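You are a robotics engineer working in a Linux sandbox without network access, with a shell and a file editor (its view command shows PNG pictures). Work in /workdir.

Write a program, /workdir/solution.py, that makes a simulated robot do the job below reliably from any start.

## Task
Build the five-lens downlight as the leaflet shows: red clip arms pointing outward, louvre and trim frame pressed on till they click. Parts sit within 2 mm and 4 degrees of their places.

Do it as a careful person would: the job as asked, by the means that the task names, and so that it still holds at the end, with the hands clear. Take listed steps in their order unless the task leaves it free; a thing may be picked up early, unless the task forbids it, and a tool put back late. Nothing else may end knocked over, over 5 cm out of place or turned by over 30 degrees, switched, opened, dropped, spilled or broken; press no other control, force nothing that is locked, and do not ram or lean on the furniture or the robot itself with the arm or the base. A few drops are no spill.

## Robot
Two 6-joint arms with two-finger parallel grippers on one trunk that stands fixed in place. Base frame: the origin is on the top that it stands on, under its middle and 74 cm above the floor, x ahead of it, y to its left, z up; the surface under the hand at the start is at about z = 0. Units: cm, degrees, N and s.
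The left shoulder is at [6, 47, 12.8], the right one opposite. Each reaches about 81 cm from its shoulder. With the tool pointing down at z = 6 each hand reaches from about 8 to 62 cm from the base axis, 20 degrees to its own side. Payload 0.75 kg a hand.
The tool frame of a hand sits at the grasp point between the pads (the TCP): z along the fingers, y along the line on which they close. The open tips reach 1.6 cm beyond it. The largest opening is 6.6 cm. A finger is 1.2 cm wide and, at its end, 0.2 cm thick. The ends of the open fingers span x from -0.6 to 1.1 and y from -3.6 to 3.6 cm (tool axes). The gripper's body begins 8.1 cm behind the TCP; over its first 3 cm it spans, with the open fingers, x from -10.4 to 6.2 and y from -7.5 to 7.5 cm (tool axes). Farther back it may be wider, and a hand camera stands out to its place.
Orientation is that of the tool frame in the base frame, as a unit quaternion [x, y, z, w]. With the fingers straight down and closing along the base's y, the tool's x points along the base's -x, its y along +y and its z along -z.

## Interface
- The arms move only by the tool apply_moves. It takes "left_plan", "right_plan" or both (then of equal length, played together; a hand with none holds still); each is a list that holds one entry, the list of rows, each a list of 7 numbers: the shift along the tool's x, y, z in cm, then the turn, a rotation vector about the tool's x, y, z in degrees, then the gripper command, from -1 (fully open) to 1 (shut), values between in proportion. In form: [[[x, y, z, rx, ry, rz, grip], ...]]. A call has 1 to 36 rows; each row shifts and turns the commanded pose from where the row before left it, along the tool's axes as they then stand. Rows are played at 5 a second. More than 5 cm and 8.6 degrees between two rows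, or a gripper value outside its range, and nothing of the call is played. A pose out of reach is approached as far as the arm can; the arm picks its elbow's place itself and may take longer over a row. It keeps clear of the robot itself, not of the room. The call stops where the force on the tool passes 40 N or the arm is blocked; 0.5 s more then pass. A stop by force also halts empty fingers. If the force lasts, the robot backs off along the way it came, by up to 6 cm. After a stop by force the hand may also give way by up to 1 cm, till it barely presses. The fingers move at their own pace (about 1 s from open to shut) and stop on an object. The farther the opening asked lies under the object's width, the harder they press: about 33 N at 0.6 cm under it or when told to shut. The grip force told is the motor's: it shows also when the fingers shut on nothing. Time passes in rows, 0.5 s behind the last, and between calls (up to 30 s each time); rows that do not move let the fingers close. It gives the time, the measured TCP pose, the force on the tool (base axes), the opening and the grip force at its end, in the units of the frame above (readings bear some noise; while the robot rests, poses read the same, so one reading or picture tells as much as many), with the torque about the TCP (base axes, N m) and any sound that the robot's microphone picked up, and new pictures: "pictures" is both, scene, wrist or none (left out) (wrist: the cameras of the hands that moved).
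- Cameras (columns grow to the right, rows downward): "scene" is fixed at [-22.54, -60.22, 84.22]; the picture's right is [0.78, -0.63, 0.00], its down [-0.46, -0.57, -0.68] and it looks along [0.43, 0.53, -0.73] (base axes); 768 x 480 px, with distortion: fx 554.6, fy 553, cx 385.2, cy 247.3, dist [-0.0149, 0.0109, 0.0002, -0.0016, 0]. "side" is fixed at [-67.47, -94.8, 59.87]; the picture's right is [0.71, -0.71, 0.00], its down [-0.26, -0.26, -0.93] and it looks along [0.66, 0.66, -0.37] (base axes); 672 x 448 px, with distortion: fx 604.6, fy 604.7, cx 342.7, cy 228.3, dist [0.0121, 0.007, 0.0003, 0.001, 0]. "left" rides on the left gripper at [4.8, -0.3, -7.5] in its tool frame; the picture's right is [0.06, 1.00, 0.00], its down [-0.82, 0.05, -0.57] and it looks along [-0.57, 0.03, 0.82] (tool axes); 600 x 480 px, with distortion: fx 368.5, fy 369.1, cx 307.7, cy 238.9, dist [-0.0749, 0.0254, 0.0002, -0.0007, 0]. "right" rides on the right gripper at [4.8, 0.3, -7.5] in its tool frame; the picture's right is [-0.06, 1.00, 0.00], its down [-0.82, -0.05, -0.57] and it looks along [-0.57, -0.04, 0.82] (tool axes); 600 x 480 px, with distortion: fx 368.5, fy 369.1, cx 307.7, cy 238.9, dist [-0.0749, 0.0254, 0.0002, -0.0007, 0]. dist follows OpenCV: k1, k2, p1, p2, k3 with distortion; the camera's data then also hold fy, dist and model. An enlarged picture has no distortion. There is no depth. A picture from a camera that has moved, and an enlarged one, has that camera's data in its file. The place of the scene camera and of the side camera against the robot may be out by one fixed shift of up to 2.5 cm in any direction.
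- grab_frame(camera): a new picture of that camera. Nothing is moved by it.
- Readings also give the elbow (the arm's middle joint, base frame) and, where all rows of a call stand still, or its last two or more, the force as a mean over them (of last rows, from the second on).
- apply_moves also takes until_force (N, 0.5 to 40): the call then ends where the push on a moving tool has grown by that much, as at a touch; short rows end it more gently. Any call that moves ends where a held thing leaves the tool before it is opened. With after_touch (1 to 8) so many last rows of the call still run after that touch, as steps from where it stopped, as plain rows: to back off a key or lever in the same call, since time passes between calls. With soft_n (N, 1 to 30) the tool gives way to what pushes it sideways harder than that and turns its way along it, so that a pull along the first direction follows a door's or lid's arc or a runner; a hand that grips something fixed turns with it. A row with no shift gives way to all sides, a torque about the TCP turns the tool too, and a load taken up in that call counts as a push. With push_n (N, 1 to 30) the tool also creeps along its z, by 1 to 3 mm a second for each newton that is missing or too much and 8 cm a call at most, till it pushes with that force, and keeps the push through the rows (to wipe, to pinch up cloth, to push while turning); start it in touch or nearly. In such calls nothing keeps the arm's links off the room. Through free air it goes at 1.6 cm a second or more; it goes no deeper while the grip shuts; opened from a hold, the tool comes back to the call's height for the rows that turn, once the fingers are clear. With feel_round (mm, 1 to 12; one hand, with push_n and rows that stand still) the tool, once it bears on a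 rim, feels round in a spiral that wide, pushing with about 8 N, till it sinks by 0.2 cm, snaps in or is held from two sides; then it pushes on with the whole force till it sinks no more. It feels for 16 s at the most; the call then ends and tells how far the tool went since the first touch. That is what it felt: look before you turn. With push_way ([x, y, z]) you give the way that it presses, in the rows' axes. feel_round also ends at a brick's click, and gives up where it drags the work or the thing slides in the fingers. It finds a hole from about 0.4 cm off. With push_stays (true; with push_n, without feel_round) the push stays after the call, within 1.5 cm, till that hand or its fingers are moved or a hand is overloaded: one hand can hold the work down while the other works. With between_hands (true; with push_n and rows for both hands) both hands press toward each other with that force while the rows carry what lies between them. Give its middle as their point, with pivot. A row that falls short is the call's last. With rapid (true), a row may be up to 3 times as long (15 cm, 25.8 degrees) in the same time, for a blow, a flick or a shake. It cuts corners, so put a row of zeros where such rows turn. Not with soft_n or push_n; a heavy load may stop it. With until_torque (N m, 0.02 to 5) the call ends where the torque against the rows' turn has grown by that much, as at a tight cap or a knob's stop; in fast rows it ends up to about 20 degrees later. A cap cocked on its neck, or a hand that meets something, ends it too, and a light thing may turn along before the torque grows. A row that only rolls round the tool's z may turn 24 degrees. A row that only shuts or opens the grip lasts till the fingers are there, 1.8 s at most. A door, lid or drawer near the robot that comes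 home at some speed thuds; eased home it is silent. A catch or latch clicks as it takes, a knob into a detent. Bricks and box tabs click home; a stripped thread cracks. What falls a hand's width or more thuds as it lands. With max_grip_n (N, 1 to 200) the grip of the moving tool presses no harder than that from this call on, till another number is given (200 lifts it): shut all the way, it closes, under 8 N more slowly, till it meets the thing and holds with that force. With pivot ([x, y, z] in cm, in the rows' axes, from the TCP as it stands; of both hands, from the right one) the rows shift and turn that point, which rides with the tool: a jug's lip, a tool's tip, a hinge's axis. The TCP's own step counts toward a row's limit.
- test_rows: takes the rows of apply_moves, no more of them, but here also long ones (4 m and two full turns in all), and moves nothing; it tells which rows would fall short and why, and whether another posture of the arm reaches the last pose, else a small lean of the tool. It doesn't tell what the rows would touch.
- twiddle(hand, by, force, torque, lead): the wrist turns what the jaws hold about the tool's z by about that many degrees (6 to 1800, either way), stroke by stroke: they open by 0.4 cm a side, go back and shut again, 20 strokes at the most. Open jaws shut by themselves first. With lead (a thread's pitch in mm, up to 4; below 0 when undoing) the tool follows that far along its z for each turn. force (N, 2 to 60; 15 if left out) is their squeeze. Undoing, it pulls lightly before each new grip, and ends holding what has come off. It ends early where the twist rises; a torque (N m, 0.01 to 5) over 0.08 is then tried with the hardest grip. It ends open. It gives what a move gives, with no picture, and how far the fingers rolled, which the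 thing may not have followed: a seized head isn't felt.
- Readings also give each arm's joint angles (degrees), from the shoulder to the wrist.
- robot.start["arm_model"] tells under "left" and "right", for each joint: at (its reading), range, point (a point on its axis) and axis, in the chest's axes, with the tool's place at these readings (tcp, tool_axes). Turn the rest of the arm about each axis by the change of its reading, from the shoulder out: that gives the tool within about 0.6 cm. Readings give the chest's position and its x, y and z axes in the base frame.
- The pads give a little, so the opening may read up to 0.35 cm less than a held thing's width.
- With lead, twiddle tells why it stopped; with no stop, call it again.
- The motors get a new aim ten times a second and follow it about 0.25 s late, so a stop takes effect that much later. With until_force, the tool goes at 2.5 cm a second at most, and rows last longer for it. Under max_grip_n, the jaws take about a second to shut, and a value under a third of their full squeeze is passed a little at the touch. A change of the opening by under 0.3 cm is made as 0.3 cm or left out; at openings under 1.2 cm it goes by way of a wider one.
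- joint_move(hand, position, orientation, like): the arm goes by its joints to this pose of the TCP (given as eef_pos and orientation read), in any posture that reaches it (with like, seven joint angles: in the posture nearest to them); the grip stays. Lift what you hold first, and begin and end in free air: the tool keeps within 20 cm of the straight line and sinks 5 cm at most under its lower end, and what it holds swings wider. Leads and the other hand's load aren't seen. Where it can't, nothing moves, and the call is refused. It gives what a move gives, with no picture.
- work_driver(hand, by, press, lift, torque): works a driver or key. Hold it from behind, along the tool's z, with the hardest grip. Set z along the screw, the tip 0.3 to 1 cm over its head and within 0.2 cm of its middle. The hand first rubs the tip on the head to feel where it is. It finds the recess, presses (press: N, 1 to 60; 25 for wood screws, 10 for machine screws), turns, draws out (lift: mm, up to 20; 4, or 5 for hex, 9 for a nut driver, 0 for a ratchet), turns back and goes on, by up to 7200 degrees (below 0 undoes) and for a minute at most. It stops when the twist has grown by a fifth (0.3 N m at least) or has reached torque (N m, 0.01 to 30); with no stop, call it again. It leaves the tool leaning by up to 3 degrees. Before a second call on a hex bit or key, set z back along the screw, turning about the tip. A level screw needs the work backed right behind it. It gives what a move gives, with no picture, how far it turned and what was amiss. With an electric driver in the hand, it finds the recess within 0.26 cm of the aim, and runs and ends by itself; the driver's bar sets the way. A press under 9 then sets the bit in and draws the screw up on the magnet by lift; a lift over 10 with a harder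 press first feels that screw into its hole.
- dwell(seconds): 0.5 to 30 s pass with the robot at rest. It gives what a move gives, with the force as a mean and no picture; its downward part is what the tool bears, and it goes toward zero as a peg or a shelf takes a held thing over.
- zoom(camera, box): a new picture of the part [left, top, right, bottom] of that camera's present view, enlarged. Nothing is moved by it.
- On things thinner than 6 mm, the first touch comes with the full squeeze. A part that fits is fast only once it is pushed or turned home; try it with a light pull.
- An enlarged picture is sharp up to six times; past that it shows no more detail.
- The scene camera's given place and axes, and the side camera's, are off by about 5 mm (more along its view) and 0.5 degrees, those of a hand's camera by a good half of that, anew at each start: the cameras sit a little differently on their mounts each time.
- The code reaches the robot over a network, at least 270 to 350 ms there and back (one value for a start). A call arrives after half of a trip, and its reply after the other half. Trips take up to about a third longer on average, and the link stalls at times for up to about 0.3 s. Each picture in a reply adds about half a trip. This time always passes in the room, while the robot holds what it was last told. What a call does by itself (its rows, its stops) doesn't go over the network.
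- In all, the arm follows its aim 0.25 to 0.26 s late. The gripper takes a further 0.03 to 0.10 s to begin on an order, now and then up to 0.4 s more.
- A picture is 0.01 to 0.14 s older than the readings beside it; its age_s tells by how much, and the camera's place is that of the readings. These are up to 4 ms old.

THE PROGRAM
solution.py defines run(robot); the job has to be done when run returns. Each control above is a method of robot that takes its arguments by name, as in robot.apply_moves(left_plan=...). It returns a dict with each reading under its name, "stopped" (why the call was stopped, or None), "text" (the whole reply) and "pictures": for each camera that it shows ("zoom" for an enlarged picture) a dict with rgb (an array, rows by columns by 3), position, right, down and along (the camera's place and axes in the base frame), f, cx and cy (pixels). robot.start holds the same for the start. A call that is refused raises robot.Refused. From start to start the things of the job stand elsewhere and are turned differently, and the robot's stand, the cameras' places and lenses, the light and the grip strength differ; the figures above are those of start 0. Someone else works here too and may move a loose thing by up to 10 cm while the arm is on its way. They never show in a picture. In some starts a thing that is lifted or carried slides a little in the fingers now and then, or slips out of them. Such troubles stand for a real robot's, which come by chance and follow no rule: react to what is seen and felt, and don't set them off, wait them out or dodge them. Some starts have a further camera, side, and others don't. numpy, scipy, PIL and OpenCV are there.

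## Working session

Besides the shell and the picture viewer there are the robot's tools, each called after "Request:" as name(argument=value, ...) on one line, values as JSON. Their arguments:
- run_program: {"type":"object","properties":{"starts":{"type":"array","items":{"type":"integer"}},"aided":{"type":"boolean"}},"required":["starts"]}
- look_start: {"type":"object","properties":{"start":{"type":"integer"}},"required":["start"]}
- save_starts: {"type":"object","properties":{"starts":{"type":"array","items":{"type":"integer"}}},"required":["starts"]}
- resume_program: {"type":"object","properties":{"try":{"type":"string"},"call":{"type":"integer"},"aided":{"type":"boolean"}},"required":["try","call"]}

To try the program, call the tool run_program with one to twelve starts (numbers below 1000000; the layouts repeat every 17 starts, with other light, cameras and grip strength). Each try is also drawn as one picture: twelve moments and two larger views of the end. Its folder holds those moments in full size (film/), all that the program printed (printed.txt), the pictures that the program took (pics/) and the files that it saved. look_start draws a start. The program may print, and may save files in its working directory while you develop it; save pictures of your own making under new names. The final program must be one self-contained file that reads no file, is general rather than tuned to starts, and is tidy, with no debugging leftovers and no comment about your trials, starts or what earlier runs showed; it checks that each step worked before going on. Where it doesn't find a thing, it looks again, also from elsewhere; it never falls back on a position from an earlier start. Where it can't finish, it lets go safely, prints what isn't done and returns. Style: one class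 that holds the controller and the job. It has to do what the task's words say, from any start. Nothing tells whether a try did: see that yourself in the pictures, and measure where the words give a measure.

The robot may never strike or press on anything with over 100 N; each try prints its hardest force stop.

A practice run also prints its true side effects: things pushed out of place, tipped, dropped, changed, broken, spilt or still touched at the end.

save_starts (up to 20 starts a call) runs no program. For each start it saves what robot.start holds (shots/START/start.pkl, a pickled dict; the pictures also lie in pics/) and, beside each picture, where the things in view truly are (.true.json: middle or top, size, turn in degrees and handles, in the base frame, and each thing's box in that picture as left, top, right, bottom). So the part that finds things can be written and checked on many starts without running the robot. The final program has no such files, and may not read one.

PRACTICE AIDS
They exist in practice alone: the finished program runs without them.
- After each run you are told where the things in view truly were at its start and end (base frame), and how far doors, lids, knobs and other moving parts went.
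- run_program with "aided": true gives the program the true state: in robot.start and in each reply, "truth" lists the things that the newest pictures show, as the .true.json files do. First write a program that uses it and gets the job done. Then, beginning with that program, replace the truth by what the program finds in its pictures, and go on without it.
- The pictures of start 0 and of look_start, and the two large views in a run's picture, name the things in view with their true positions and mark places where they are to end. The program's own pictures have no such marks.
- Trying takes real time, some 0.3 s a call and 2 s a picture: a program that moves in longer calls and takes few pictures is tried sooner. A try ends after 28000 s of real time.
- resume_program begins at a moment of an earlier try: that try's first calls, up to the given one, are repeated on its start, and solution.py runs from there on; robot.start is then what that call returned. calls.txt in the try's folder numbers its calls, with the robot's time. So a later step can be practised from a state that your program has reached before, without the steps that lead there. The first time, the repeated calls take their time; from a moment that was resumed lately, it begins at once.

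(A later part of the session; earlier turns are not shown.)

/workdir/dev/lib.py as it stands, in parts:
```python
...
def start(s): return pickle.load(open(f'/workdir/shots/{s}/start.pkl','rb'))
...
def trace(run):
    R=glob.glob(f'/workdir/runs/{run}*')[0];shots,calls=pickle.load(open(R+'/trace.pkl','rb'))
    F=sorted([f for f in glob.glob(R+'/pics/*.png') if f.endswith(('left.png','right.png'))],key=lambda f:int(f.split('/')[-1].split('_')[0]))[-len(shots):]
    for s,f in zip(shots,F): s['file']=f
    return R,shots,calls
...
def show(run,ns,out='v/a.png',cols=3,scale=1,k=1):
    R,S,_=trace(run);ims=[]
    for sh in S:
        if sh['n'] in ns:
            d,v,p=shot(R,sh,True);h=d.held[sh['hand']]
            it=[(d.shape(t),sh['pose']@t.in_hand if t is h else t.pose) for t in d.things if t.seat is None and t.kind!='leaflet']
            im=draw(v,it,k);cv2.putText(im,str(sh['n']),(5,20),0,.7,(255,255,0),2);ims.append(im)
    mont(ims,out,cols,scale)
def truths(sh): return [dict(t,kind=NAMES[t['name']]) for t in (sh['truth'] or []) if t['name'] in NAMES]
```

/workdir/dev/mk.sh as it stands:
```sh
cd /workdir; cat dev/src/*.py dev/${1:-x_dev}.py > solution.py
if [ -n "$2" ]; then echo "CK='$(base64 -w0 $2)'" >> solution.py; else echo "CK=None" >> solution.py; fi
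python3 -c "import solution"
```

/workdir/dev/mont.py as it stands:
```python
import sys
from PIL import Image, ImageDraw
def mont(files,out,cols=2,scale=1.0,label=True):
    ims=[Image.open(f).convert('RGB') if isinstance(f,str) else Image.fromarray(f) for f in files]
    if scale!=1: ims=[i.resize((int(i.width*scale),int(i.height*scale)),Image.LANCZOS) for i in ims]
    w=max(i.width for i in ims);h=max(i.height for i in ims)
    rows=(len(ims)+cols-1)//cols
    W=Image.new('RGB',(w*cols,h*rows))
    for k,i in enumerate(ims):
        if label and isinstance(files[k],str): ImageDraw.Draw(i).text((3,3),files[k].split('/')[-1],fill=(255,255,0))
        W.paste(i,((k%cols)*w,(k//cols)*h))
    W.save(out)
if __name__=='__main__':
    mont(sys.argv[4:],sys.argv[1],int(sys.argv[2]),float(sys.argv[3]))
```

```bash
cd /workdir && sed -i 's/^PROF=1/PROF=0/' dev/x_dev.py && sh dev/mk.sh
```

```text
(no output)
```

Request:
run_program(starts=[34,37,40,41,42,45,48,49,50], aided=true)

```text
start 34: the program ran to its end; ended at 1793 s after 930 calls; force stops 0; side effects: none; picture: runs/029_start34/film.png
truly, at the start (base frame, cm): narrow downlight body middle [19.3, -1.9, 1.4], turned -176.0 degrees; wide led board middle [21.5, 24.2, 1.7], turned -90.0 degrees; lens carrier middle [-2.5, -23.9, 0.7], turned 152.0 degrees; cone lens middle [33.3, 24.7, 0.8], turned -153.0 degrees; cone lens middle [7.9, 21.8, 0.8], turned -21.0 degrees; cone lens middle [14.9, 16.2, 1.4], turned 179.0 degrees; cone lens middle [9.2, 16.6, 0.8], turned -97.0 degrees; cone lens middle [35.4, -5.0, 0.8], turned -3.0 degrees; spring clip middle [31.1, 44.5, 0.3], turned 49.0 degrees; spring clip middle [30.6, 14.2, 1.1], turned 173.0 degrees; glare louvre middle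 [9.2, -9.7, 1.3], turned -2.0 degrees; trim frame middle [25.9, -16.0, 0.6], turned -78.0 degrees; kitting board middle [21.5, 24.2, 1.0], turned -90.0 degrees
truly, at the end (base frame, cm): narrow downlight body middle [28.1, 2.5, 1.4], turned 30.0 degrees; wide led board middle [28.1, 2.5, 2.0], turned -150.0 degrees; lens carrier middle [28.1, 2.5, 2.7], turned 30.0 degrees; cone lens middle [28.1, 2.4, 3.1], turned -33.0 degrees; cone lens middle [32.8, 5.2, 3.1], turned -162.0 degrees; cone lens middle [30.5, 3.8, 3.1], turned 116.0 degrees; cone lens middle [23.5, -0.3, 3.1], turned -65.0 degrees; cone lens middle [25.8, 1.1, 3.1], turned 148.0 degrees; spring clip middle [36.3, 7.2, 2.0], turned 30.0 degrees; spring clip middle [19.9, -2.3, 2.0], turned -150.0 degrees; glare louvre middle [28.1, 2.5, 4.1], turned 30.0 degrees; trim frame middle [28.1, 2.5, 5.1], turned -150.0 degrees; kitting board middle [21.5, 24.2, 1.0], turned -90.0 degrees
Setback: there is no way to the carrier.
The downlight is built.

start 37: the program ran to its end; ended at 1560 s after 807 calls; force stops 0; side effects: none; picture: runs/029_start37/film.png
truly, at the start (base frame, cm): narrow downlight body middle [18.1, 2.6, 1.4], turned -91.0 degrees; wide led board middle [32.0, 25.4, 1.7], turned -88.0 degrees; lens carrier middle [33.8, -6.6, 0.7], turned -38.0 degrees; cone lens middle [23.7, 33.4, 1.4], turned -40.0 degrees; cone lens middle [41.7, 15.3, 1.0], turned -11.0 degrees; cone lens middle [16.8, 25.8, 0.8], turned 16.0 degrees; cone lens middle [23.2, 0.7, 0.8], turned -36.0 degrees; cone lens middle [44.2, 4.0, 0.8], turned -170.0 degrees; spring clip middle [7.9, 12.0, 0.3], turned 7.0 degrees; spring clip middle [46.1, 14.1, 0.3], turned 140.0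 degrees; glare louvre middle [24.0, -31.5, 1.3], turned -88.0 degrees; trim frame middle [40.7, -27.3, 0.6], turned 93.0 degrees; kitting board middle [32.0, 25.4, 1.0], turned -88.0 degrees
truly, at the end (base frame, cm): narrow downlight body middle [30.1, 9.2, 1.4], turned 0.0 degrees; wide led board middle [30.1, 9.3, 2.0], turned 0.0 degrees; lens carrier middle [30.2, 9.2, 2.7], turned 0.0 degrees; cone lens middle [32.9, 9.2, 3.1], turned 45.0 degrees; cone lens middle [35.6, 9.2, 3.1], turned 8.0 degrees; cone lens middle [30.2, 9.2, 3.1], turned 116.0 degrees; cone lens middle [24.7, 9.2, 3.1], turned -98.0 degrees; cone lens middle [27.5, 9.2, 3.1], turned -135.0 degrees; spring clip middle [39.6, 9.2, 2.0], turned 0.0 degrees; spring clip middle [20.7, 9.2, 2.0], turned -180.0 degrees; glare louvre middle [30.1, 9.2, 4.1], turned -180.0 degrees; trim frame middle [30.1, 9.2, 5.1], turned -180.0 degrees; kitting board middle [32.0, 25.4, 1.0], turned -88.0 degrees
Setback: the carrier is not where it was.
The downlight is built.

start 40: the program ran to its end; ended at 1541 s after 775 calls; force stops 0; side effects: none; picture: runs/029_start40/film.png
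truly, at the start (base frame, cm): narrow downlight body middle [34.6, -6.4, 1.4], turned 89.0 degrees; wide led board middle [30.6, 25.5, 1.7], turned -94.0 degrees; lens carrier middle [13.9, -18.5, 0.7], turned 85.0 degrees; cone lens middle [44.8, 28.4, 0.8], turned 53.0 degrees; cone lens middle [47.7, 8.6, 0.8], turned -32.0 degrees; cone lens middle [25.4, 36.4, 1.4], turned 156.0 degrees; cone lens middle [24.7, 3.2, 0.8], turned 34.0 degrees; cone lens middle [14.7, -1.6, 0.8], turned 9.0 degrees; spring clip middle [2.7, 12.5, 0.3], turned 163.0 degrees; spring clip middle [44.3, 21.1, 0.3], turned 83.0 degrees; glare louvre middle [40.8, -12.1, 1.3], turned 95.0 degrees; trim frame middle [38.5, -29.9, 0.6], turned 13.0 degrees; leaflet middle [61.3, -0.9, 13.3], turned -91.0 degrees; kitting board middle [30.6, 25.5, 1.0], turned -94.0 degrees
truly, at the end (base frame, cm): narrow downlight body middle [34.2, 0.2, 1.4], turned 88.0 degrees; wide led board middle [34.1, 0.2, 2.0], turned 88.0 degrees; lens carrier middle [34.2, 0.2, 2.7], turned -92.0 degrees; cone lens middle [34.4, 5.5, 3.1], turned 152.0 degrees; cone lens middle [34.0, -5.3, 3.1], turned -83.0 degrees; cone lens middle [34.2, 0.1, 3.1], turned -84.0 degrees; cone lens middle [34.2, 2.9, 3.1], turned -101.0 degrees; cone lens middle [34.2, -2.6, 3.1], turned 42.0 degrees; spring clip middle [33.9, -9.3, 2.0], turned -92.0 degrees; spring clip middle [34.5, 9.6, 2.0], turned 88.0 degrees; glare louvre middle [34.2, 0.2, 4.1], turned -92.0 degrees; trim frame middle [34.2, 0.2, 5.1], turned 89.0 degrees; kitting board middle [30.6, 25.5, 1.0], turned -94.0 degrees
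Setback: the body is not where it was.
Setback: the clip did not go in.
The downlight is built.

start 41: the program crashed; ended at 7 s after 4 calls; force stops 0; side effects: none; picture: runs/029_start41/film.png
truly, at the start (base frame, cm): narrow downlight body middle [30.4, 0.9, 1.4], turned -119.0 degrees; wide led board middle [31.3, 21.9, 1.7], turned -91.0 degrees; lens carrier middle [10.2, -7.4, 0.7], turned 69.0 degrees; cone lens middle [45.0, 22.9, 0.8], turned 170.0 degrees; cone lens middle [25.9, 28.8, 1.4], turned 90.0 degrees; cone lens middle [16.1, 24.6, 0.8], turned 43.0 degrees; cone lens middle [50.7, 27.6, 0.8], turned 101.0 degrees; cone lens middle [29.2, 12.1, 1.4], turned 0.0 degrees; spring clip middle [16.7, 7.6, 0.3], turned 161.0 degrees; spring clip middle [14.8, 29.0, 0.3], turned -9.0 degrees; glare louvre middle [34.1, -29.3, 1.3], turned 70.0 degrees; trim frame middle [42.5, -9.9, 0.6], turned 72.0 degrees; kitting board middle [31.3, 21.9, 1.0], turned -91.0 degrees; leaflet middle [59.9, 0.5, 13.3], turned -91.0 degrees
truly, at the end (base frame, cm): narrow downlight body middle [30.4, 0.9, 1.4], turned -119.0 degrees; wide led board middle [31.3, 21.9, 1.7], turned -91.0 degrees; lens carrier middle [10.2, -7.4, 0.7], turned 69.0 degrees; cone lens middle [45.0, 22.9, 0.8], turned 170.0 degrees; cone lens middle [25.9, 28.8, 1.4], turned 90.0 degrees; cone lens middle [16.1, 24.6, 0.8], turned 43.0 degrees; cone lens middle [50.7, 27.6, 0.8], turned 101.0 degrees; cone lens middle [29.2, 12.1, 1.4], turned 0.0 degrees; spring clip middle [16.7, 7.6, 0.3], turned 161.0 degrees; spring clip middle [14.8, 29.0, 0.3], turned -9.0 degrees; glare louvre middle [34.1, -29.3, 1.3], turned 70.0 degrees; trim frame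 middle [42.5, -9.9, 0.6], turned 72.0 degrees; kitting board middle [31.3, 21.9, 1.0], turned -91.0 degrees; leaflet middle [59.9, 0.5, 13.3], turned -91.0 degrees
  r = _umath_linalg.det(a, signature=signature)
Traceback (most recent call last):
  File "solution.py", line 2023, in run
    try: pr.runcall(d.build) if PROF else d.build()
                                          ~~~~~~~^^
  File "solution.py", line 1955, in build
    self.persist(self.survey)
    ~~~~~~~~~~~~^^^^^^^^^^^^^
  File "solution.py", line 1939, in persist
    return step(*arguments)
  File "solution.py", line 1342, in survey
    self.park(hand)
    ~~~~~~~~~^^^^^^
  File "solution.py", line 1052, in park
    there = norm(between(self.pose(hand), PARKED[hand]) / [1, 1, 1, 3, 3, 3]) < 6
                 ~~~~~~~^^^^^^^^^^^^^^^^^^^^^^^^^^^^^^^
  File "solution.py", line 53, in between
    rotation = Rotation.from_matrix(end[:3, :3] @ start[:3, :3].T)
  File "scipy/spatial/transform/_rotation.pyx", line 1159, in scipy.spatial.transform._rotation.Rotation.from_matrix
numpy.linalg.LinAlgError: SVD did not converge

start 42: the program ran to its end; ended at 3039 s after 1320 calls; force stops 0; side effects: none; picture: runs/029_start42/film.png
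truly, at the start (base frame, cm): narrow downlight body middle [22.7, 7.8, 1.4], turned -170.0 degrees; wide led board middle [31.5, 24.2, 1.7], turned -90.0 degrees; lens carrier middle [30.4, -15.5, 0.7], turned 175.0 degrees; cone lens middle [19.0, 14.0, 0.8], turned -5.0 degrees; cone lens middle [16.4, 29.6, 0.8], turned -156.0 degrees; cone lens middle [25.4, 36.0, 0.9], turned 75.0 degrees; cone lens middle [27.1, 30.1, 1.4], turned -52.0 degrees; cone lens middle [24.5, 14.4, 1.4], turned -92.0 degrees; spring clip middle [49.0, 36.6, 0.3], turned 153.0 degrees; spring clip middle [45.2, 13.2, 0.3], turned -70.0 degrees; glare louvre middle [19.7, -5.6, 1.3], turned 153.0 degrees; trim frame middle [41.2, -31.1, 0.6], turned -82.0 degrees; kitting board middle [31.5, 24.2, 1.0], turned -90.0 degrees
truly, at the end (base frame, cm): narrow downlight body middle [30.2, -2.9, 1.4], turned -44.0 degrees; wide led board middle [30.1, -2.8, 2.0], turned 135.0 degrees; lens carrier middle [30.1, -2.9, 2.7], turned 135.0 degrees; cone lens middle [26.2, 0.9, 3.1], turned 17.0 degrees; cone lens middle [31.9, -4.6, 3.7], turned 147.0 degrees; cone lens middle [34.0, -6.7, 3.1], turned 89.0 degrees; cone lens middle [30.1, -2.9, 3.1], turned 127.0 degrees; cone lens middle [28.2, -1.0, 3.1], turned 145.0 degrees; spring clip middle [49.0, 36.6, 0.3], turned 153.0 degrees; spring clip middle [45.2, 13.2, 0.3], turned -70.0 degrees; glare louvre middle [19.7, -5.6, 1.3], turned 153.0 degrees; trim frame middle [41.2, -31.1, 0.6], turned -82.0 degrees; kitting board middle [31.5, 24.2, 1.0], turned -90.0 degrees
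Setback: the board did not go in.
Setback: the lens does not sit right.
Setback: no lens was found.
Setback: no lens was found.
Setback: no lens was found.
Setback: the lens is not where it was.
Setback: the lens does not sit right.
Setback: no lens was found.
Setback: no lens was found.
Setback: no lens was found.
Setback: no lens was found.
Setback: no lens was found.
Setback: no lens was found.
Setback: no lens was found.
Not done: lens, clip, clip, louvre, trim

start 45: the program ran to its end; ended at 1856 s after 920 calls; force stops 0; side effects: none; picture: runs/029_start45/film.png
truly, at the start (base frame, cm): narrow downlight body middle [35.2, 7.4, 1.4], turned 168.0 degrees; wide led board middle [31.5, 24.2, 1.7], turned -90.0 degrees; lens carrier middle [10.1, -27.0, 0.7], turned -152.0 degrees; cone lens middle [20.5, 13.7, 0.8], turned -98.0 degrees; cone lens middle [39.4, 38.5, 0.8], turned -83.0 degrees; cone lens middle [17.2, 1.5, 0.8], turned -49.0 degrees; cone lens middle [18.7, 27.9, 0.8], turned 95.0 degrees; cone lens middle [30.7, -7.4, 0.8], turned -96.0 degrees; spring clip middle [26.2, -0.8, 0.3], turned -28.0 degrees; spring clip middle [45.8, 26.2, 0.3], turned -13.0 degrees; glare louvre middle [27.3, -19.5, 1.3], turned 153.0 degrees; trim frame middle [53.3, -37.9, 0.6], turned 84.0 degrees; kitting board middle [31.5, 24.2, 1.0], turned -90.0 degrees; leaflet middle [58.0, -1.4, 13.3], turned -83.0 degrees
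truly, at the end (base frame, cm): narrow downlight body middle [35.9, -0.2, 1.4], turned -90.0 degrees; wide led board middle [35.9, -0.2, 2.0], turned 91.0 degrees; lens carrier middle [35.9, -0.2, 2.7], turned 91.0 degrees; cone lens middle [35.8, 2.4, 3.1], turned 152.0 degrees; cone lens middle [35.8, 5.1, 3.1], turned 45.0 degrees; cone lens middle [35.8, -0.2, 3.1], turned -120.0 degrees; cone lens middle [35.9, -2.9, 3.1], turned 61.0 degrees; cone lens middle [36.0, -5.6, 3.1], turned -45.0 degrees; spring clip middle [35.9, -9.7, 2.0], turned -90.0 degrees; spring clip middle [35.8, 9.2, 2.0], turned 90.0 degrees; glare louvre middle [35.9, -0.2, 4.1], turned 91.0 degrees; trim frame middle [35.9, -0.2, 5.1], turned 92.0 degrees; kitting board middle [31.5, 24.2, 1.0], turned -90.0 degrees
Setback: the carrier did not go in.
Setback: the trim is out of reach.
Setback: the trim did not go in.
The downlight is built.

start 48: the program ran to its end; ended at 1200 s after 438 calls; force stops 0; side effects: none; picture: runs/029_start48/film.png
truly, at the start (base frame, cm): narrow downlight body middle [26.3, -30.2, 1.4], turned 77.0 degrees; wide led board middle [27.2, 22.1, 1.7], turned -91.0 degrees; lens carrier middle [2.0, -16.0, 0.7], turned 18.0 degrees; cone lens middle [43.4, 27.2, 0.8], turned -162.0 degrees; cone lens middle [40.0, 38.5, 0.8], turned -162.0 degrees; cone lens middle [8.4, 18.5, 0.8], turned -161.0 degrees; cone lens middle [18.4, 33.9, 0.9], turned -63.0 degrees; cone lens middle [24.8, 3.9, 0.8], turned 73.0 degrees; spring clip middle [31.0, 5.6, 0.3], turned -8.0 degrees; spring clip middle [3.1, 17.3, 0.3], turned -83.0 degrees; glare louvre middle [21.8, -13.6, 1.3], turned -28.0 degrees; trim frame middle [35.7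, -30.0, 0.6], turned -96.0 degrees; kitting board middle [27.2, 22.1, 1.0], turned -91.0 degrees; leaflet middle [55.3, 0.9, 13.3], turned -88.0 degrees
truly, at the end (base frame, cm): narrow downlight body middle [28.6, -3.3, 1.4], turned -13.0 degrees; wide led board middle [28.6, -3.2, 2.0], turned 167.0 degrees; lens carrier middle [-6.1, -17.7, 0.7], turned 20.0 degrees; cone lens middle [43.4, 27.2, 0.8], turned -162.0 degrees; cone lens middle [40.0, 38.5, 0.8], turned -162.0 degrees; cone lens middle [8.4, 18.5, 0.8], turned -161.0 degrees; cone lens middle [18.4, 33.9, 0.9], turned -63.0 degrees; cone lens middle [24.8, 3.9, 0.8], turned 73.0 degrees; spring clip middle [31.0, 5.6, 0.3], turned -8.0 degrees; spring clip middle [3.1, 17.3, 0.3], turned -83.0 degrees; glare louvre middle [21.8, -13.6, 1.3], turned -28.0 degrees; trim frame middle [35.7, -30.0, 0.6], turned -96.0 degrees; kitting board middle [27.2, 22.1, 1.0], turned -91.0 degrees
Setback: the fingers missed the carrier.
Setback: the carrier is not where it was.
Setback: the carrier cannot be gripped as planned.
Setback: the carrier is out of reach.
Setback: the carrier is out of reach.
Setback: the carrier is out of reach.
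Setback: the carrier is out of reach.
Not done: carrier, lens, lens, lens, lens, lens, clip, clip, louvre, trim

start 49: the program ran to its end; ended at 1778 s after 887 calls; force stops 0; side effects: none; picture: runs/029_start49/film.png
truly, at the start (base frame, cm): narrow downlight body middle [25.0, -3.9, 1.4], turned 156.0 degrees; wide led board middle [26.5, 24.2, 1.7], turned -90.0 degrees; lens carrier middle [9.9, -24.2, 0.7], turned 12.0 degrees; cone lens middle [47.5, 21.0, 0.8], turned -167.0 degrees; cone lens middle [10.3, 19.7, 0.8], turned 42.0 degrees; cone lens middle [24.1, 7.7, 0.8], turned 159.0 degrees; cone lens middle [39.8, 31.9, 0.8], turned -169.0 degrees; cone lens middle [39.1, -5.3, 0.8], turned -90.0 degrees; spring clip middle [14.6, 11.5, 0.3], turned -117.0 degrees; spring clip middle [8.1, 24.6, 0.3], turned 176.0 degrees; glare louvre middle [7.9, -15.2, 1.3], turned 171.0 degrees; trim frame middle [31.4, -23.1, 0.6], turned 117.0 degrees; leaflet middle [54.5, -5.1, 13.3], turned -85.0 degrees; kitting board middle [26.5, 24.2, 1.0], turned -90.0 degrees
truly, at the end (base frame, cm): narrow downlight body middle [24.7, -4.3, 1.4], turned 154.0 degrees; wide led board middle [24.7, -4.2, 2.0], turned 155.0 degrees; lens carrier middle [24.6, -4.2, 2.7], turned 154.0 degrees; cone lens middle [27.1, -5.4, 3.1], turned 118.0 degrees; cone lens middle [19.8, -1.8, 3.1], turned 25.0 degrees; cone lens middle [24.6, -4.2, 3.1], turned 19.0 degrees; cone lens middle [22.2, -3.0, 3.1], turned 52.0 degrees; cone lens middle [29.5, -6.6, 3.1], turned 1.0 degrees; spring clip middle [33.2, -8.4, 2.0], turned -26.0 degrees; spring clip middle [16.2, -0.2, 2.0], turned 154.0 degrees; glare louvre middle [24.7, -4.3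, 4.1], turned 154.0 degrees; trim frame middle [24.7, -4.3, 5.1], turned -26.0 degrees; kitting board middle [26.5, 24.2, 1.0], turned -90.0 degrees
Setback: the carrier is not where it was.
Setback: the carrier is not where it was.
The downlight is built.

start 50: the program ran to its end; ended at 2091 s after 1010 calls; force stops 0; side effects: none; picture: runs/029_start50/film.png
truly, at the start (base frame, cm): narrow downlight body middle [21.8, -4.6, 1.4], turned -82.0 degrees; wide led board middle [21.8, 23.1, 1.7], turned -86.0 degrees; lens carrier middle [9.7, -15.9, 0.7], turned 173.0 degrees; cone lens middle [31.3, 3.1, 0.8], turned -138.0 degrees; cone lens middle [28.2, -1.8, 0.8], turned 23.0 degrees; cone lens middle [32.9, 42.5, 0.8], turned -63.0 degrees; cone lens middle [14.2, 12.6, 1.4], turned -126.0 degrees; cone lens middle [48.1, 26.3, 0.8], turned -166.0 degrees; spring clip middle [13.6, -2.1, 0.3], turned -40.0 degrees; spring clip middle [24.0, 40.7, 0.3], turned 69.0 degrees; glare louvre middle [37.2, -36.7, 1.3], turned 96.0 degrees; trim frame middle [35.3, -13.5, 0.6], turned 105.0 degrees; leaflet middle [55.6, -2.1, 13.3], turned -89.0 degrees; kitting board middle [21.8, 23.1, 1.0], turned -86.0 degrees
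truly, at the end (base frame, cm): narrow downlight body middle [25.1, -0.6, 1.4], turned -151.0 degrees; wide led board middle [25.0, -0.6, 2.0], turned 29.0 degrees; lens carrier middle [25.1, -0.6, 2.7], turned -150.0 degrees; cone lens middle [29.8, 2.1, 3.1], turned 129.0 degrees; cone lens middle [20.4, -3.2, 3.1], turned -41.0 degrees; cone lens middle [27.5, 0.7, 3.1], turned -86.0 degrees; cone lens middle [25.1, -0.6, 3.1], turned 75.0 degrees; cone lens middle [22.7, -1.8, 3.1], turned 164.0 degrees; spring clip middle [33.3, 4.0, 2.0], turned 29.0 degrees; spring clip middle [25.1, 6.2, 0.3], turned 71.0 degrees; glare louvre middle [25.1, -0.6, 4.1], turned -151.0 degrees; trim frame middle [25.1, -0.6, 5.1], turned 29.0 degrees; kitting board middle [21.8, 23.1, 1.0], turned -86.0 degrees
Setback: the body is not where it was.
Setback: the body is not where it was.
Setback: the body is not where it was.
Setback: the body cannot be seen.
Setback: the body cannot be seen.
The downlight is built.
```

```bash
cd /workdir; tail -qn1 runs/029_*/log.txt; cat runs/029_start41/log.txt; python3 - <<'E'
exec(open('dev/lib.py').read())
R,S,C=trace('029_start41')
for n,k,o,a in C: print(n,k,o['text'][:900] if n>0 else '',a)
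E
python3 -c "
exec(open('dev/lib.py').read())
for s in range(17):
    D=start(s);print(s,D['left_joint angles'],D['right_joint angles'],D['chest position'])"
```

```text
930 1792s cpu 422
807 1560s cpu 360
775 1541s cpu 371
4 7s cpu 3
1320 3039s cpu 1030
920 1856s cpu 449
438 1200s cpu 526
887 1778s cpu 388
1010 2090s cpu 566
4 7s cpu 3
1 joint_move time_s: 2.7
left_eef_pos: [29.18, 34.1, 25.62]
left_orientation: [0.001, 1.0, 0.004, -0.011]
left_wrist_force: [0.7, -0.5, 2.7]
left_torque: [0.04, 0.04, 0.02]
left_finger_gap: 6.6
left_grasp_force: 0.1
left_joint angles: [29.0, -16.7, 0.0, 102.3, 0.2, 95.8, 28.9]
left_elbow: [3.4, 48.41, 43.19]
right_eef_pos: [28.73, 0.84, 20.92]
right_orientation: [-0.004, 1.0, -0.016, -0.008]
right_wrist_force: [-2.3, -7.0, -0.6]
right_torque: [0.04, -0.04, 0.02]
right_finger_gap: 6.6
right_grasp_force: 0.0
right_joint angles: [64.6, 49.4, 0.0, 14.7, 0.1, 117.9, 64.1]
right_elbow: [17.39, -22.9, 27.79]
chest position: [0.01, -0.02, 12.8]
chest axes: [[1.0, 0.0, 0.0], [0.0, 1.0, 0.0], [0.0, 0.0, 1.0]] {'left': array([-29.09, -16.97,  12.26,  -0.04,  95.73, -28.98]), 'right': array([ 64.58,  50.07, -76.15,  -0.02, 118.23,  64.11])}
2 test_rows every row is in reach {'left': array([-29.09, -16.97,  12.26,  -0.04,  95.73, -28.98]), 'right': array([ 64.58,  50.07, -76.15,  -0.02, 118.23,  64.11])}
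3 apply_moves time_s: 5.5
left_eef_pos: [32.41, 43.78, 23.34]
left_orientation: [-0.002, 1.0, 0.002, -0.009]
left_wrist_force: [5.4, -1.7, 3.3]
left_mean force: [5.0, -1.67, 3.37]
left_torque: [0.03, 0.09, 0.09]
left_finger_gap: 6.6
left_grasp_force: 0.0
left_joint angles: [7.0, -16.9, 0.0, 106.8, -0.1, 91.2, 7.1]
left_elbow: [3.01, 47.42, 43.21]
right_eef_pos: [28.74, 0.85, 20.93]
right_orientation: [-0.004, 1.0, -0.016, -0.008]
right_wrist_force: [-0.9, -3.5, 0.9]
right_mean force: [-1.83, -3.64, 0.09]
right_torque: [0.04, -0.09, 0.01]
right_finger_gap: 6.6
right_grasp_force: 0.1
right_joint angles: [64.6, 50.2, 0.0, 13.1, 0.1, 118.7, 64.1]
right_elbow: [17.5, -22.7, 27.4]
left joints allow a turn about the tool's z of: [180.0, -160.0]
chest position: [0.01, -0.02, 12.8]
chest axes: [[1.0, 0.0, 0.0], [0.0, 1.0, 0.0], [0.0, 0.0, 1.0]] {'left': array([-29.09, -16.97,  12.26,  -0.04,  95.73, -28.98]), 'right': array([ 64.58,  50.07, -76.15,  -0.02, 118.23,  64.11])}
4 apply_moves time_s: 6.6
left_eef_pos: [32.41, 43.79, 23.32]
left_orientation: [-0.001, 1.0, 0.002, -0.009]
left_wrist_force: [3.8, -1.8, 2.6]
left_mean force: [4.75, -1.64, 2.71]
left_torque: [0.02, 0.12, 0.12]
left_finger_gap: 6.6
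left_grasp_force: 0.1
left_joint angles: [7.0, -16.9, 0.0, 106.8, -0.1, 91.2, 7.1]
left_elbow: [3.01, 47.42, 43.21]
right_eef_pos: [28.74, 0.86, 20.93]
right_orientation: [-0.004, 1.0, -0.016, -0.008]
right_wrist_force: [-1.6, -3.3, 0.1]
right_mean force: [-1.66, -3.6, 0.33]
right_torque: [0.07, -0.07, 0.0]
right_finger_gap: 6.6
right_grasp_force: 0.1
right_joint angles: [64.6, 50.2, 0.0, 13.1, 0.1, 118.7, 64.1]
right_elbow: [17.5, -22.7, 27.4]
left joints allow a turn about the tool's z of: [180.0, -160.0]
chest position: [0.01, -0.02, 12.8]
chest axes: [[1.0, 0.0, 0.0], [0.0, 1.0, 0.0], [0.0, 0.0, 1.0]] {'left': array([ -6.49, -17.81,  17.  ,  -0.  ,  90.81,  -6.49]), 'right': array([ 64.58,  50.07, -76.15,  -0.02, 118.23,  64.11])}
0 [19.6, -5.1, 0.0, 92.6, 0.0, 93.8, 19.6] [0.1, -3.7, 0.0, 99.4, -0.1, 85.5, 0.0] [0.0, -0.02, 12.8]
1 [37.9, -3.0, 0.0, 83.8, 0.0, 100.4, 37.7] [55.6, 36.1, 0.0, 38.8, 0.0, 106.5, 55.1] [0.02, 0.01, 12.78]
2 [4.1, -13.8, 0.0, 94.8, -0.1, 100.1, 3.9] [0.0, -3.7, 0.0, 99.3, -0.1, 85.5, 0.2] [-0.0, -0.0, 12.78]
3 [11.5, -7.7, 0.0, 90.6, -0.1, 98.3, 11.5] [0.1, -3.7, 0.0, 99.3, -0.1, 85.6, 0.0] [0.0, 0.01, 12.81]
4 [4.4, -17.9, 0.0, 100.7, -0.1, 98.3, 4.3] [0.0, -3.7, 0.0, 99.3, 0.0, 85.5, -0.3] [0.0, 0.02, 12.81]
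5 [8.0, -12.0, 0.0, 96.9, -0.1, 96.2, 8.0] [0.1, -3.7, 0.0, 99.3, -0.1, 85.5, 0.0] [-0.01, -0.01, 12.81]
6 [49.1, -0.8, 0.0, 80.7, 0.0, 101.2, 48.9] [54.8, 30.5, 0.0, 48.5, 0.0, 102.3, 54.2] [-0.02, -0.01, 12.79]
7 [13.2, -12.6, 0.0, 100.5, 0.1, 93.3, 13.1] [64.2, 41.3, 0.0, 28.8, 0.1, 110.8, 63.7] [0.0, -0.02, 12.8]
8 [20.6, -14.7, 0.0, 87.0, -0.1, 108.9, 20.6] [0.1, -3.7, 0.0, 99.3, -0.1, 85.5, 0.0] [0.01, -0.0, 12.8]
9 [49.2, 0.7, 0.0, 77.3, 0.0, 103.1, 49.0] [55.8, 37.1, 0.0, 37.1, 0.1, 107.2, 55.3] [0.01, -0.0, 12.79]
10 [51.0, 12.2, 0.0, 70.4, 0.0, 98.8, 50.7] [50.7, 10.9, 0.0, 67.1, 0.1, 103.1, 50.2] [0.01, 0.0, 12.78]
11 [7.3, -20.1, 0.0, 104.6, -0.1, 96.4, 7.2] [0.1, -3.7, 0.0, 99.3, 0.0, 85.5, 0.2] [0.01, 0.01, 12.78]
12 [52.5, 19.5, 0.0, 65.9, 0.2, 95.8, 52.0] [40.2, 5.6, 0.0, 85.3, -0.1, 90.2, 39.9] [0.01, -0.01, 12.8]
13 [22.3, -0.9, 0.0, 88.7, 0.0, 93.5, 22.1] [54.9, 31.6, 0.0, 46.7, 0.0, 103.1, 54.4] [-0.0, 0.0, 12.81]
14 [41.7, 11.6, 0.0, 77.4, 0.1, 92.3, 41.4] [62.4, 27.2, 0.0, 53.9, 0.1, 100.2, 61.7] [-0.01, 0.03, 12.81]
15 [36.3, -10.1, 0.0, 83.8, 0.0, 107.3, 36.1] [63.8, 37.7, 0.0, 36.0, 0.1, 107.7, 63.3] [0.0, -0.01, 12.8]
16 [18.9, -3.8, 0.0, 86.1, -0.1, 99.0, 18.8] [64.4, 43.6, 0.0, 25.3, 0.1, 112.5, 63.8] [-0.0, -0.01, 12.8]
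```

```bash
cd /workdir && grep -n "== add clip" runs/029_start50/log.txt; sed -n '/== add clip/,$p' runs/029_start50/log.txt | grep -v "hold\|press" | head -120
```

```text
193:540 1135s == add clip
208:569 1202s == add clip
212:627 1356s == add clip
215:684 1496s == add clip
231:762 1666s == add clip
540 1135s == add clip
540 1135s fetch clip right 2.6 [12.71 -0.9   1.02]
545 1150s   track body 0.72 [ 0.34  0.44  0.08 -0.13 -0.82 -3.98]
549 1158s grasp [ 0.12  0.   -0.45  0.    0.    0.  ]
551 1165s   track clip 0.79 [ 0.04 -0.11  0.25 -0.22 -0.67 -0.18]
553 1168s   track clip 0.75 [ 0.02  0.02  0.01 -0.14  0.42 -0.14]
561 1180s in hand [ 0.29 -0.03 -0.66  0.27 -3.33 -2.04] 1.5
564 1187s   track body 0.82 [ 0.49 -0.37 -1.51 -1.09  1.46  0.28]
566 1192s   track body 0.6 [-0.01  0.06 -0.11 -1.08  0.76 -1.12]
568 1197s   track body 0.16 [ 0.72  0.6  -0.38  0.69  0.47 -0.15]
568 1197s SETBACK the body is not where it was
569 1202s == add clip
569 1202s in hand [ 0.34 -0.03 -0.76  0.06 -6.13 -1.9 ] 1.5
572 1208s   track body 0.14 [ 0.25  0.32 -0.8   0.09 -1.01  0.52]
627 1356s SETBACK the body cannot be seen
627 1356s == add clip
627 1356s in hand [ 0.34 -0.03 -0.76  0.06 -6.13 -1.9 ] 1.5
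684 1496s SETBACK the body cannot be seen
684 1496s == add clip
684 1496s in hand [ 0.34 -0.03 -0.76  0.06 -6.13 -1.9 ] 1.5
732 1615s   track body 0.75 [-0.01  0.16  0.04 -0.03  0.34  0.28]
735 1622s   track body 0.79 [-0.02 -0.05  0.05 -0.71 -0.7  -0.28]
737 1627s   track body 0.84 [ 0.02  0.07 -0.08 -0.2   0.2   0.37]
739 1632s   track body 0.7 [-0.03 -0.01  0.02  1.12  0.11 -0.12]
739 1632s two sides [-0.03 -0.01  0.02  1.12  0.11 -0.12]
747 1642s entry [-0.02 -0.02 -1.82  0.25 -0.15 -0.05]
756 1655s lowered [ 0.04 -0.04  0.45 -0.25  1.31 -0.01]
762 1666s inspect 0.7
762 1666s judge clip 0.68 1.0 [ 0.11  0.06 -0.07  0.99  3.2  -0.16]
762 1666s == add clip
765 1671s inspect 0.61
765 1671s judge clip 0.08 1.0 [-0.01  0.05 -0.   -0.14  0.28 -0.18]
768 1676s inspect 0.66
786 1714s fetch clip left 6.2 [23.85 40.    1.2 ]
789 1726s   track body 0.61 [ 0.15 -0.67 -0.07 -0.11 -0.18  0.08]
793 1733s grasp [ 0.16  0.   -0.45  0.   -5.    0.  ]
796 1742s   track clip 0.79 [-0.01  0.   -0.    0.45 -0.51 -0.32]
799 1746s   track clip 0.73 [ 0.   -0.02  0.02  0.99  0.05  0.16]
807 1758s in hand [  0.22   0.02  -0.67  -0.97 -10.11   1.82] 1.5
810 1765s   track body 0.77 [-0.03 -0.02 -0.07  0.33  0.05 -0.17]
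812 1770s   track body 0.7 [-0.01 -0.01 -0.    0.11 -0.06 -0.08]
814 1774s   track body 0.74 [ 0.   -0.01  0.04 -1.04  0.38  0.5 ]
814 1774s two sides [ 0.   -0.01  0.04 -1.04  0.38  0.5 ]
838 1807s entry [ -0.17  -0.35  -1.47 -10.2    2.99  -0.2 ]
846 1818s lowered [ 0.2   0.26  0.47  4.01 -6.46 -0.37]
852 1829s inspect 0.72
852 1829s judge lens 0.76 1.0 [ 0.03  0.01 -0.04  0.02  0.1   0.  ]
852 1829s    wedged 0.31
852 1829s judge lens 0.83 1.0 [ 0.02  0.03 -0.05  0.06  0.05 -0.  ]
852 1829s    wedged 0.35
852 1829s judge lens 0.86 1.0 [-0.01 -0.01 -0.03  0.05 -0.   -0.  ]
852 1829s    wedged 0.47
852 1829s judge lens 0.81 1.0 [ 0.04 -0.02 -0.01  0.08  0.08 -0.  ]
852 1829s    wedged 0.35
852 1829s judge clip 0.71 0.87 [ 0.01 -0.    0.01  0.39  1.47  0.97]
852 1829s judge lens 0.84 1.0 [ 0.03 -0.01  0.01  0.05  0.02  0.  ]
852 1829s    wedged 0.46
855 1834s inspect 0.61
855 1834s == add louvre
855 1834s fetch louvre right 40.0 [ 37.32 -36.37  -0.17]
861 1848s grasp [0.  0.  0.9 0.  0.  0. ]
863 1853s   track louvre 0.73 [-0.03  0.01  0.04  0.02 -0.18 -0.07]
869 1861s   track louvre 0.78 [ 0.01 -0.01 -0.   -0.05  0.02 -0.07]
877 1872s in hand [ 0.06 -0.03  0.76 -0.52 -0.14  0.07] 3.33
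880 1878s   track body 0.57 [-0.11  0.6   0.01  0.74 -0.28 -0.13]
883 1884s   track body 0.6 [ 0.    0.03 -0.11 -0.14 -0.65 -0.35]
885 1887s   track body 0.52 [ 0.03  0.15 -0.12  2.47  1.34  0.5 ]
887 1891s   track body 0.44 [-0.04 -0.2   0.08 -0.84  0.19 -0.14]
887 1891s two sides [-0.04 -0.2   0.08 -0.84  0.19 -0.14]
896 1903s entry [-0.06  0.06 -1.45 -0.09 -0.19 -0.02]
904 1912s lowered [-0.01  0.11  0.39  0.05  0.01 -0.09]
910 1920s REPLY None ['heard: snap']
917 1933s inspect 0.75
917 1933s judge louvre 0.85 1.0 [ 0.    0.    0.    0.12 -0.19  0.09]
917 1933s == add trim
917 1933s site (array([25.,  0.]), np.float64(29.999999999999996)) []
920 1943s   track body 0.56 [ 0.04  0.02  0.04  0.08 -0.32  0.07]
921 1943s grasp [0.   0.   0.55 0.   0.   0.  ]
923 1950s   track body 0.55 [-0.04 -0.05  0.03 -0.19  0.36  0.07]
926 1954s   track body 0.56 [ 0.01 -0.01 -0.02 -0.06 -0.12 -0.05]
949 1996s   track body 0.74 [ 0.04 -0.07 -0.02  0.28 -0.23 -0.14]
949 1996s fetch trim right 0.0 [ 35.39 -13.33   0.03]
953 2000s grasp [0.   0.   0.26 0.   0.   0.  ]
955 2006s   track trim 0.84 [ 0.02 -0.02 -0.02 -0.29  0.11  0.04]
958 2010s   track trim 0.78 [-0.01 -0.01 -0.03 -0.01  0.14 -0.06]
965 2020s in hand [ 0.06 -0.03  0.07 -0.08 -0.3  -0.27] 5.31
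968 2025s   track body 0.82 [-0.17  0.01  0.06 -0.42  0.82  0.25]
970 2029s   track body 0.75 [ 0.01 -0.05 -0.01 -0.16  0.03 -0.08]
972 2035s   track body 0.68 [-0.1   0.2   0.01  1.2   0.14 -0.47]
972 2035s two sides [-0.1   0.2   0.01  1.2   0.14 -0.47]
983 2049s entry [ 0.03  0.08 -1.51 -0.29 -0.15  0.02]
992 2060s lowered [ 0.01  0.04  0.12 -0.14  0.58 -0.08]
1001 2070s REPLY None ['heard: snap']
1008 2083s inspect 0.54
1008 2083s judge trim 0.62 0.99 [ 0.01 -0.    0.01 -0.21  0.19  0.11]
1010 2090s cpu 566
```

```bash
cd /workdir && sed -n '/^540 /,/^572 /p' runs/029_start50/log.txt | grep hold;  sed -n '/^807 /,/^846 /p' runs/029_start50/log.txt | grep hold; python3 -c "
exec(open('dev/lib.py').read())
R,S,C=trace('029_start50')
ns=[s['n'] for s in S if 540<s['n']<590];print(ns)
show('029_start50',ns[:12],cols=4,scale=.8)
for s in S:
  if s['n'] in ns: print(s['n'],s['hand'],[t['pose'][:3,3] for t in s['things'] if t['kind']=='body'],[(t['centre'],t['yaw']) for t in truths(s) if t['kind']=='body'],s['pose'][:3,3])
"
```

```text
561 1180s   hold 0.19 0.71 [-0.02  0.03  0.03 -0.28  2.46  2.04]
564 1187s   hold 0.62 0.67 [-0.01  0.    0.12  0.25  2.8  -0.1 ]
566 1192s   hold 0.67 0.67 [-0. -0.  0.  0. -0. -0.]
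568 1197s   hold 0.63 0.63 [ 0.   -0.    0.    0.   -0.   -0.02]
807 1758s   hold 0.22 0.72 [-0.07 -0.03  0.08  1.05  5.34 -1.78]
810 1765s   hold 0.68 0.71 [0.02 0.   0.06 0.07 0.18 0.21]
812 1770s   hold 0.72 0.72 [ 0.    0.    0.   -0.   -0.    0.01]
814 1774s   hold 0.73 0.73 [ 0.    0.    0.   -0.   -0.    0.02]
824 1788s   hold 0.59 0.67 [-0.02 -0.    0.2  -0.23  3.25  0.23]
834 1801s   hold 0.59 0.63 [-0.05  0.    0.15 -0.01  4.68 -0.  ]
838 1807s   hold 0.52 0.68 [  0.15   0.    -0.4    0.27 -10.58   0.24]
846 1818s   hold 0.63 0.66 [ 0.01  0.   -0.02  0.15 -1.   -0.01]
[545, 548, 551, 553, 561, 564, 566, 568, 572, 573, 576, 582, 585, 588]
545 right [array([25.5 , -3.72, -0.03])] [([25.1, -3.9, 1.4], 94.0)] [24.49 -4.3  12.4 ]
548 right [array([25.04, -3.41,  0.05])] [([25.1, -3.9, 1.4], 94.0)] [16.16 -4.48  6.75]
551 right [array([25.04, -3.41,  0.05])] [([25.1, -3.9, 1.4], 94.0)] [13.61 -1.7   3.34]
553 right [array([25.04, -3.41,  0.05])] [([25.1, -3.9, 1.4], 94.0)] [12.79 -1.33  1.47]
561 right [array([25.04, -3.41,  0.05])] [([25.1, -3.9, 1.4], 94.0)] [12.45 -1.17  5.8 ]
564 right [array([25.04, -3.41,  0.05])] [([25.1, -3.9, 1.4], 94.0)] [ 27.91 -12.37   6.67]
566 right [array([25.41, -2.9 , -1.46])] [([25.1, -3.9, 1.4], 94.0)] [ 28.44 -10.96   3.48]
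568 right [array([25.36, -2.92, -1.57])] [([22.1, -3.8, 1.4], 71.0)] [ 22.1  -11.03   3.4 ]
572 right [array([25.36, -2.92, -1.57])] [([22.1, -3.8, 1.4], 70.0)] [24.44 -3.48 12.38]
573 right [array([25.36, -2.92, -1.57])] [([22.1, -3.8, 1.4], 70.0)] [24.43 -3.45 12.39]
576 right [] [([22.1, -3.8, 1.4], 70.0)] [22.61 -1.5  22.7 ]
582 right [] [([22.1, -3.8, 1.4], 70.0)] [43.99  3.96 11.27]
585 right [] [([22.1, -3.8, 1.4], 70.0)] [38.5   7.15 14.66]
588 right [] [([22.1, -3.8, 1.4], 70.0)] [35.3  -2.23 16.98]
```

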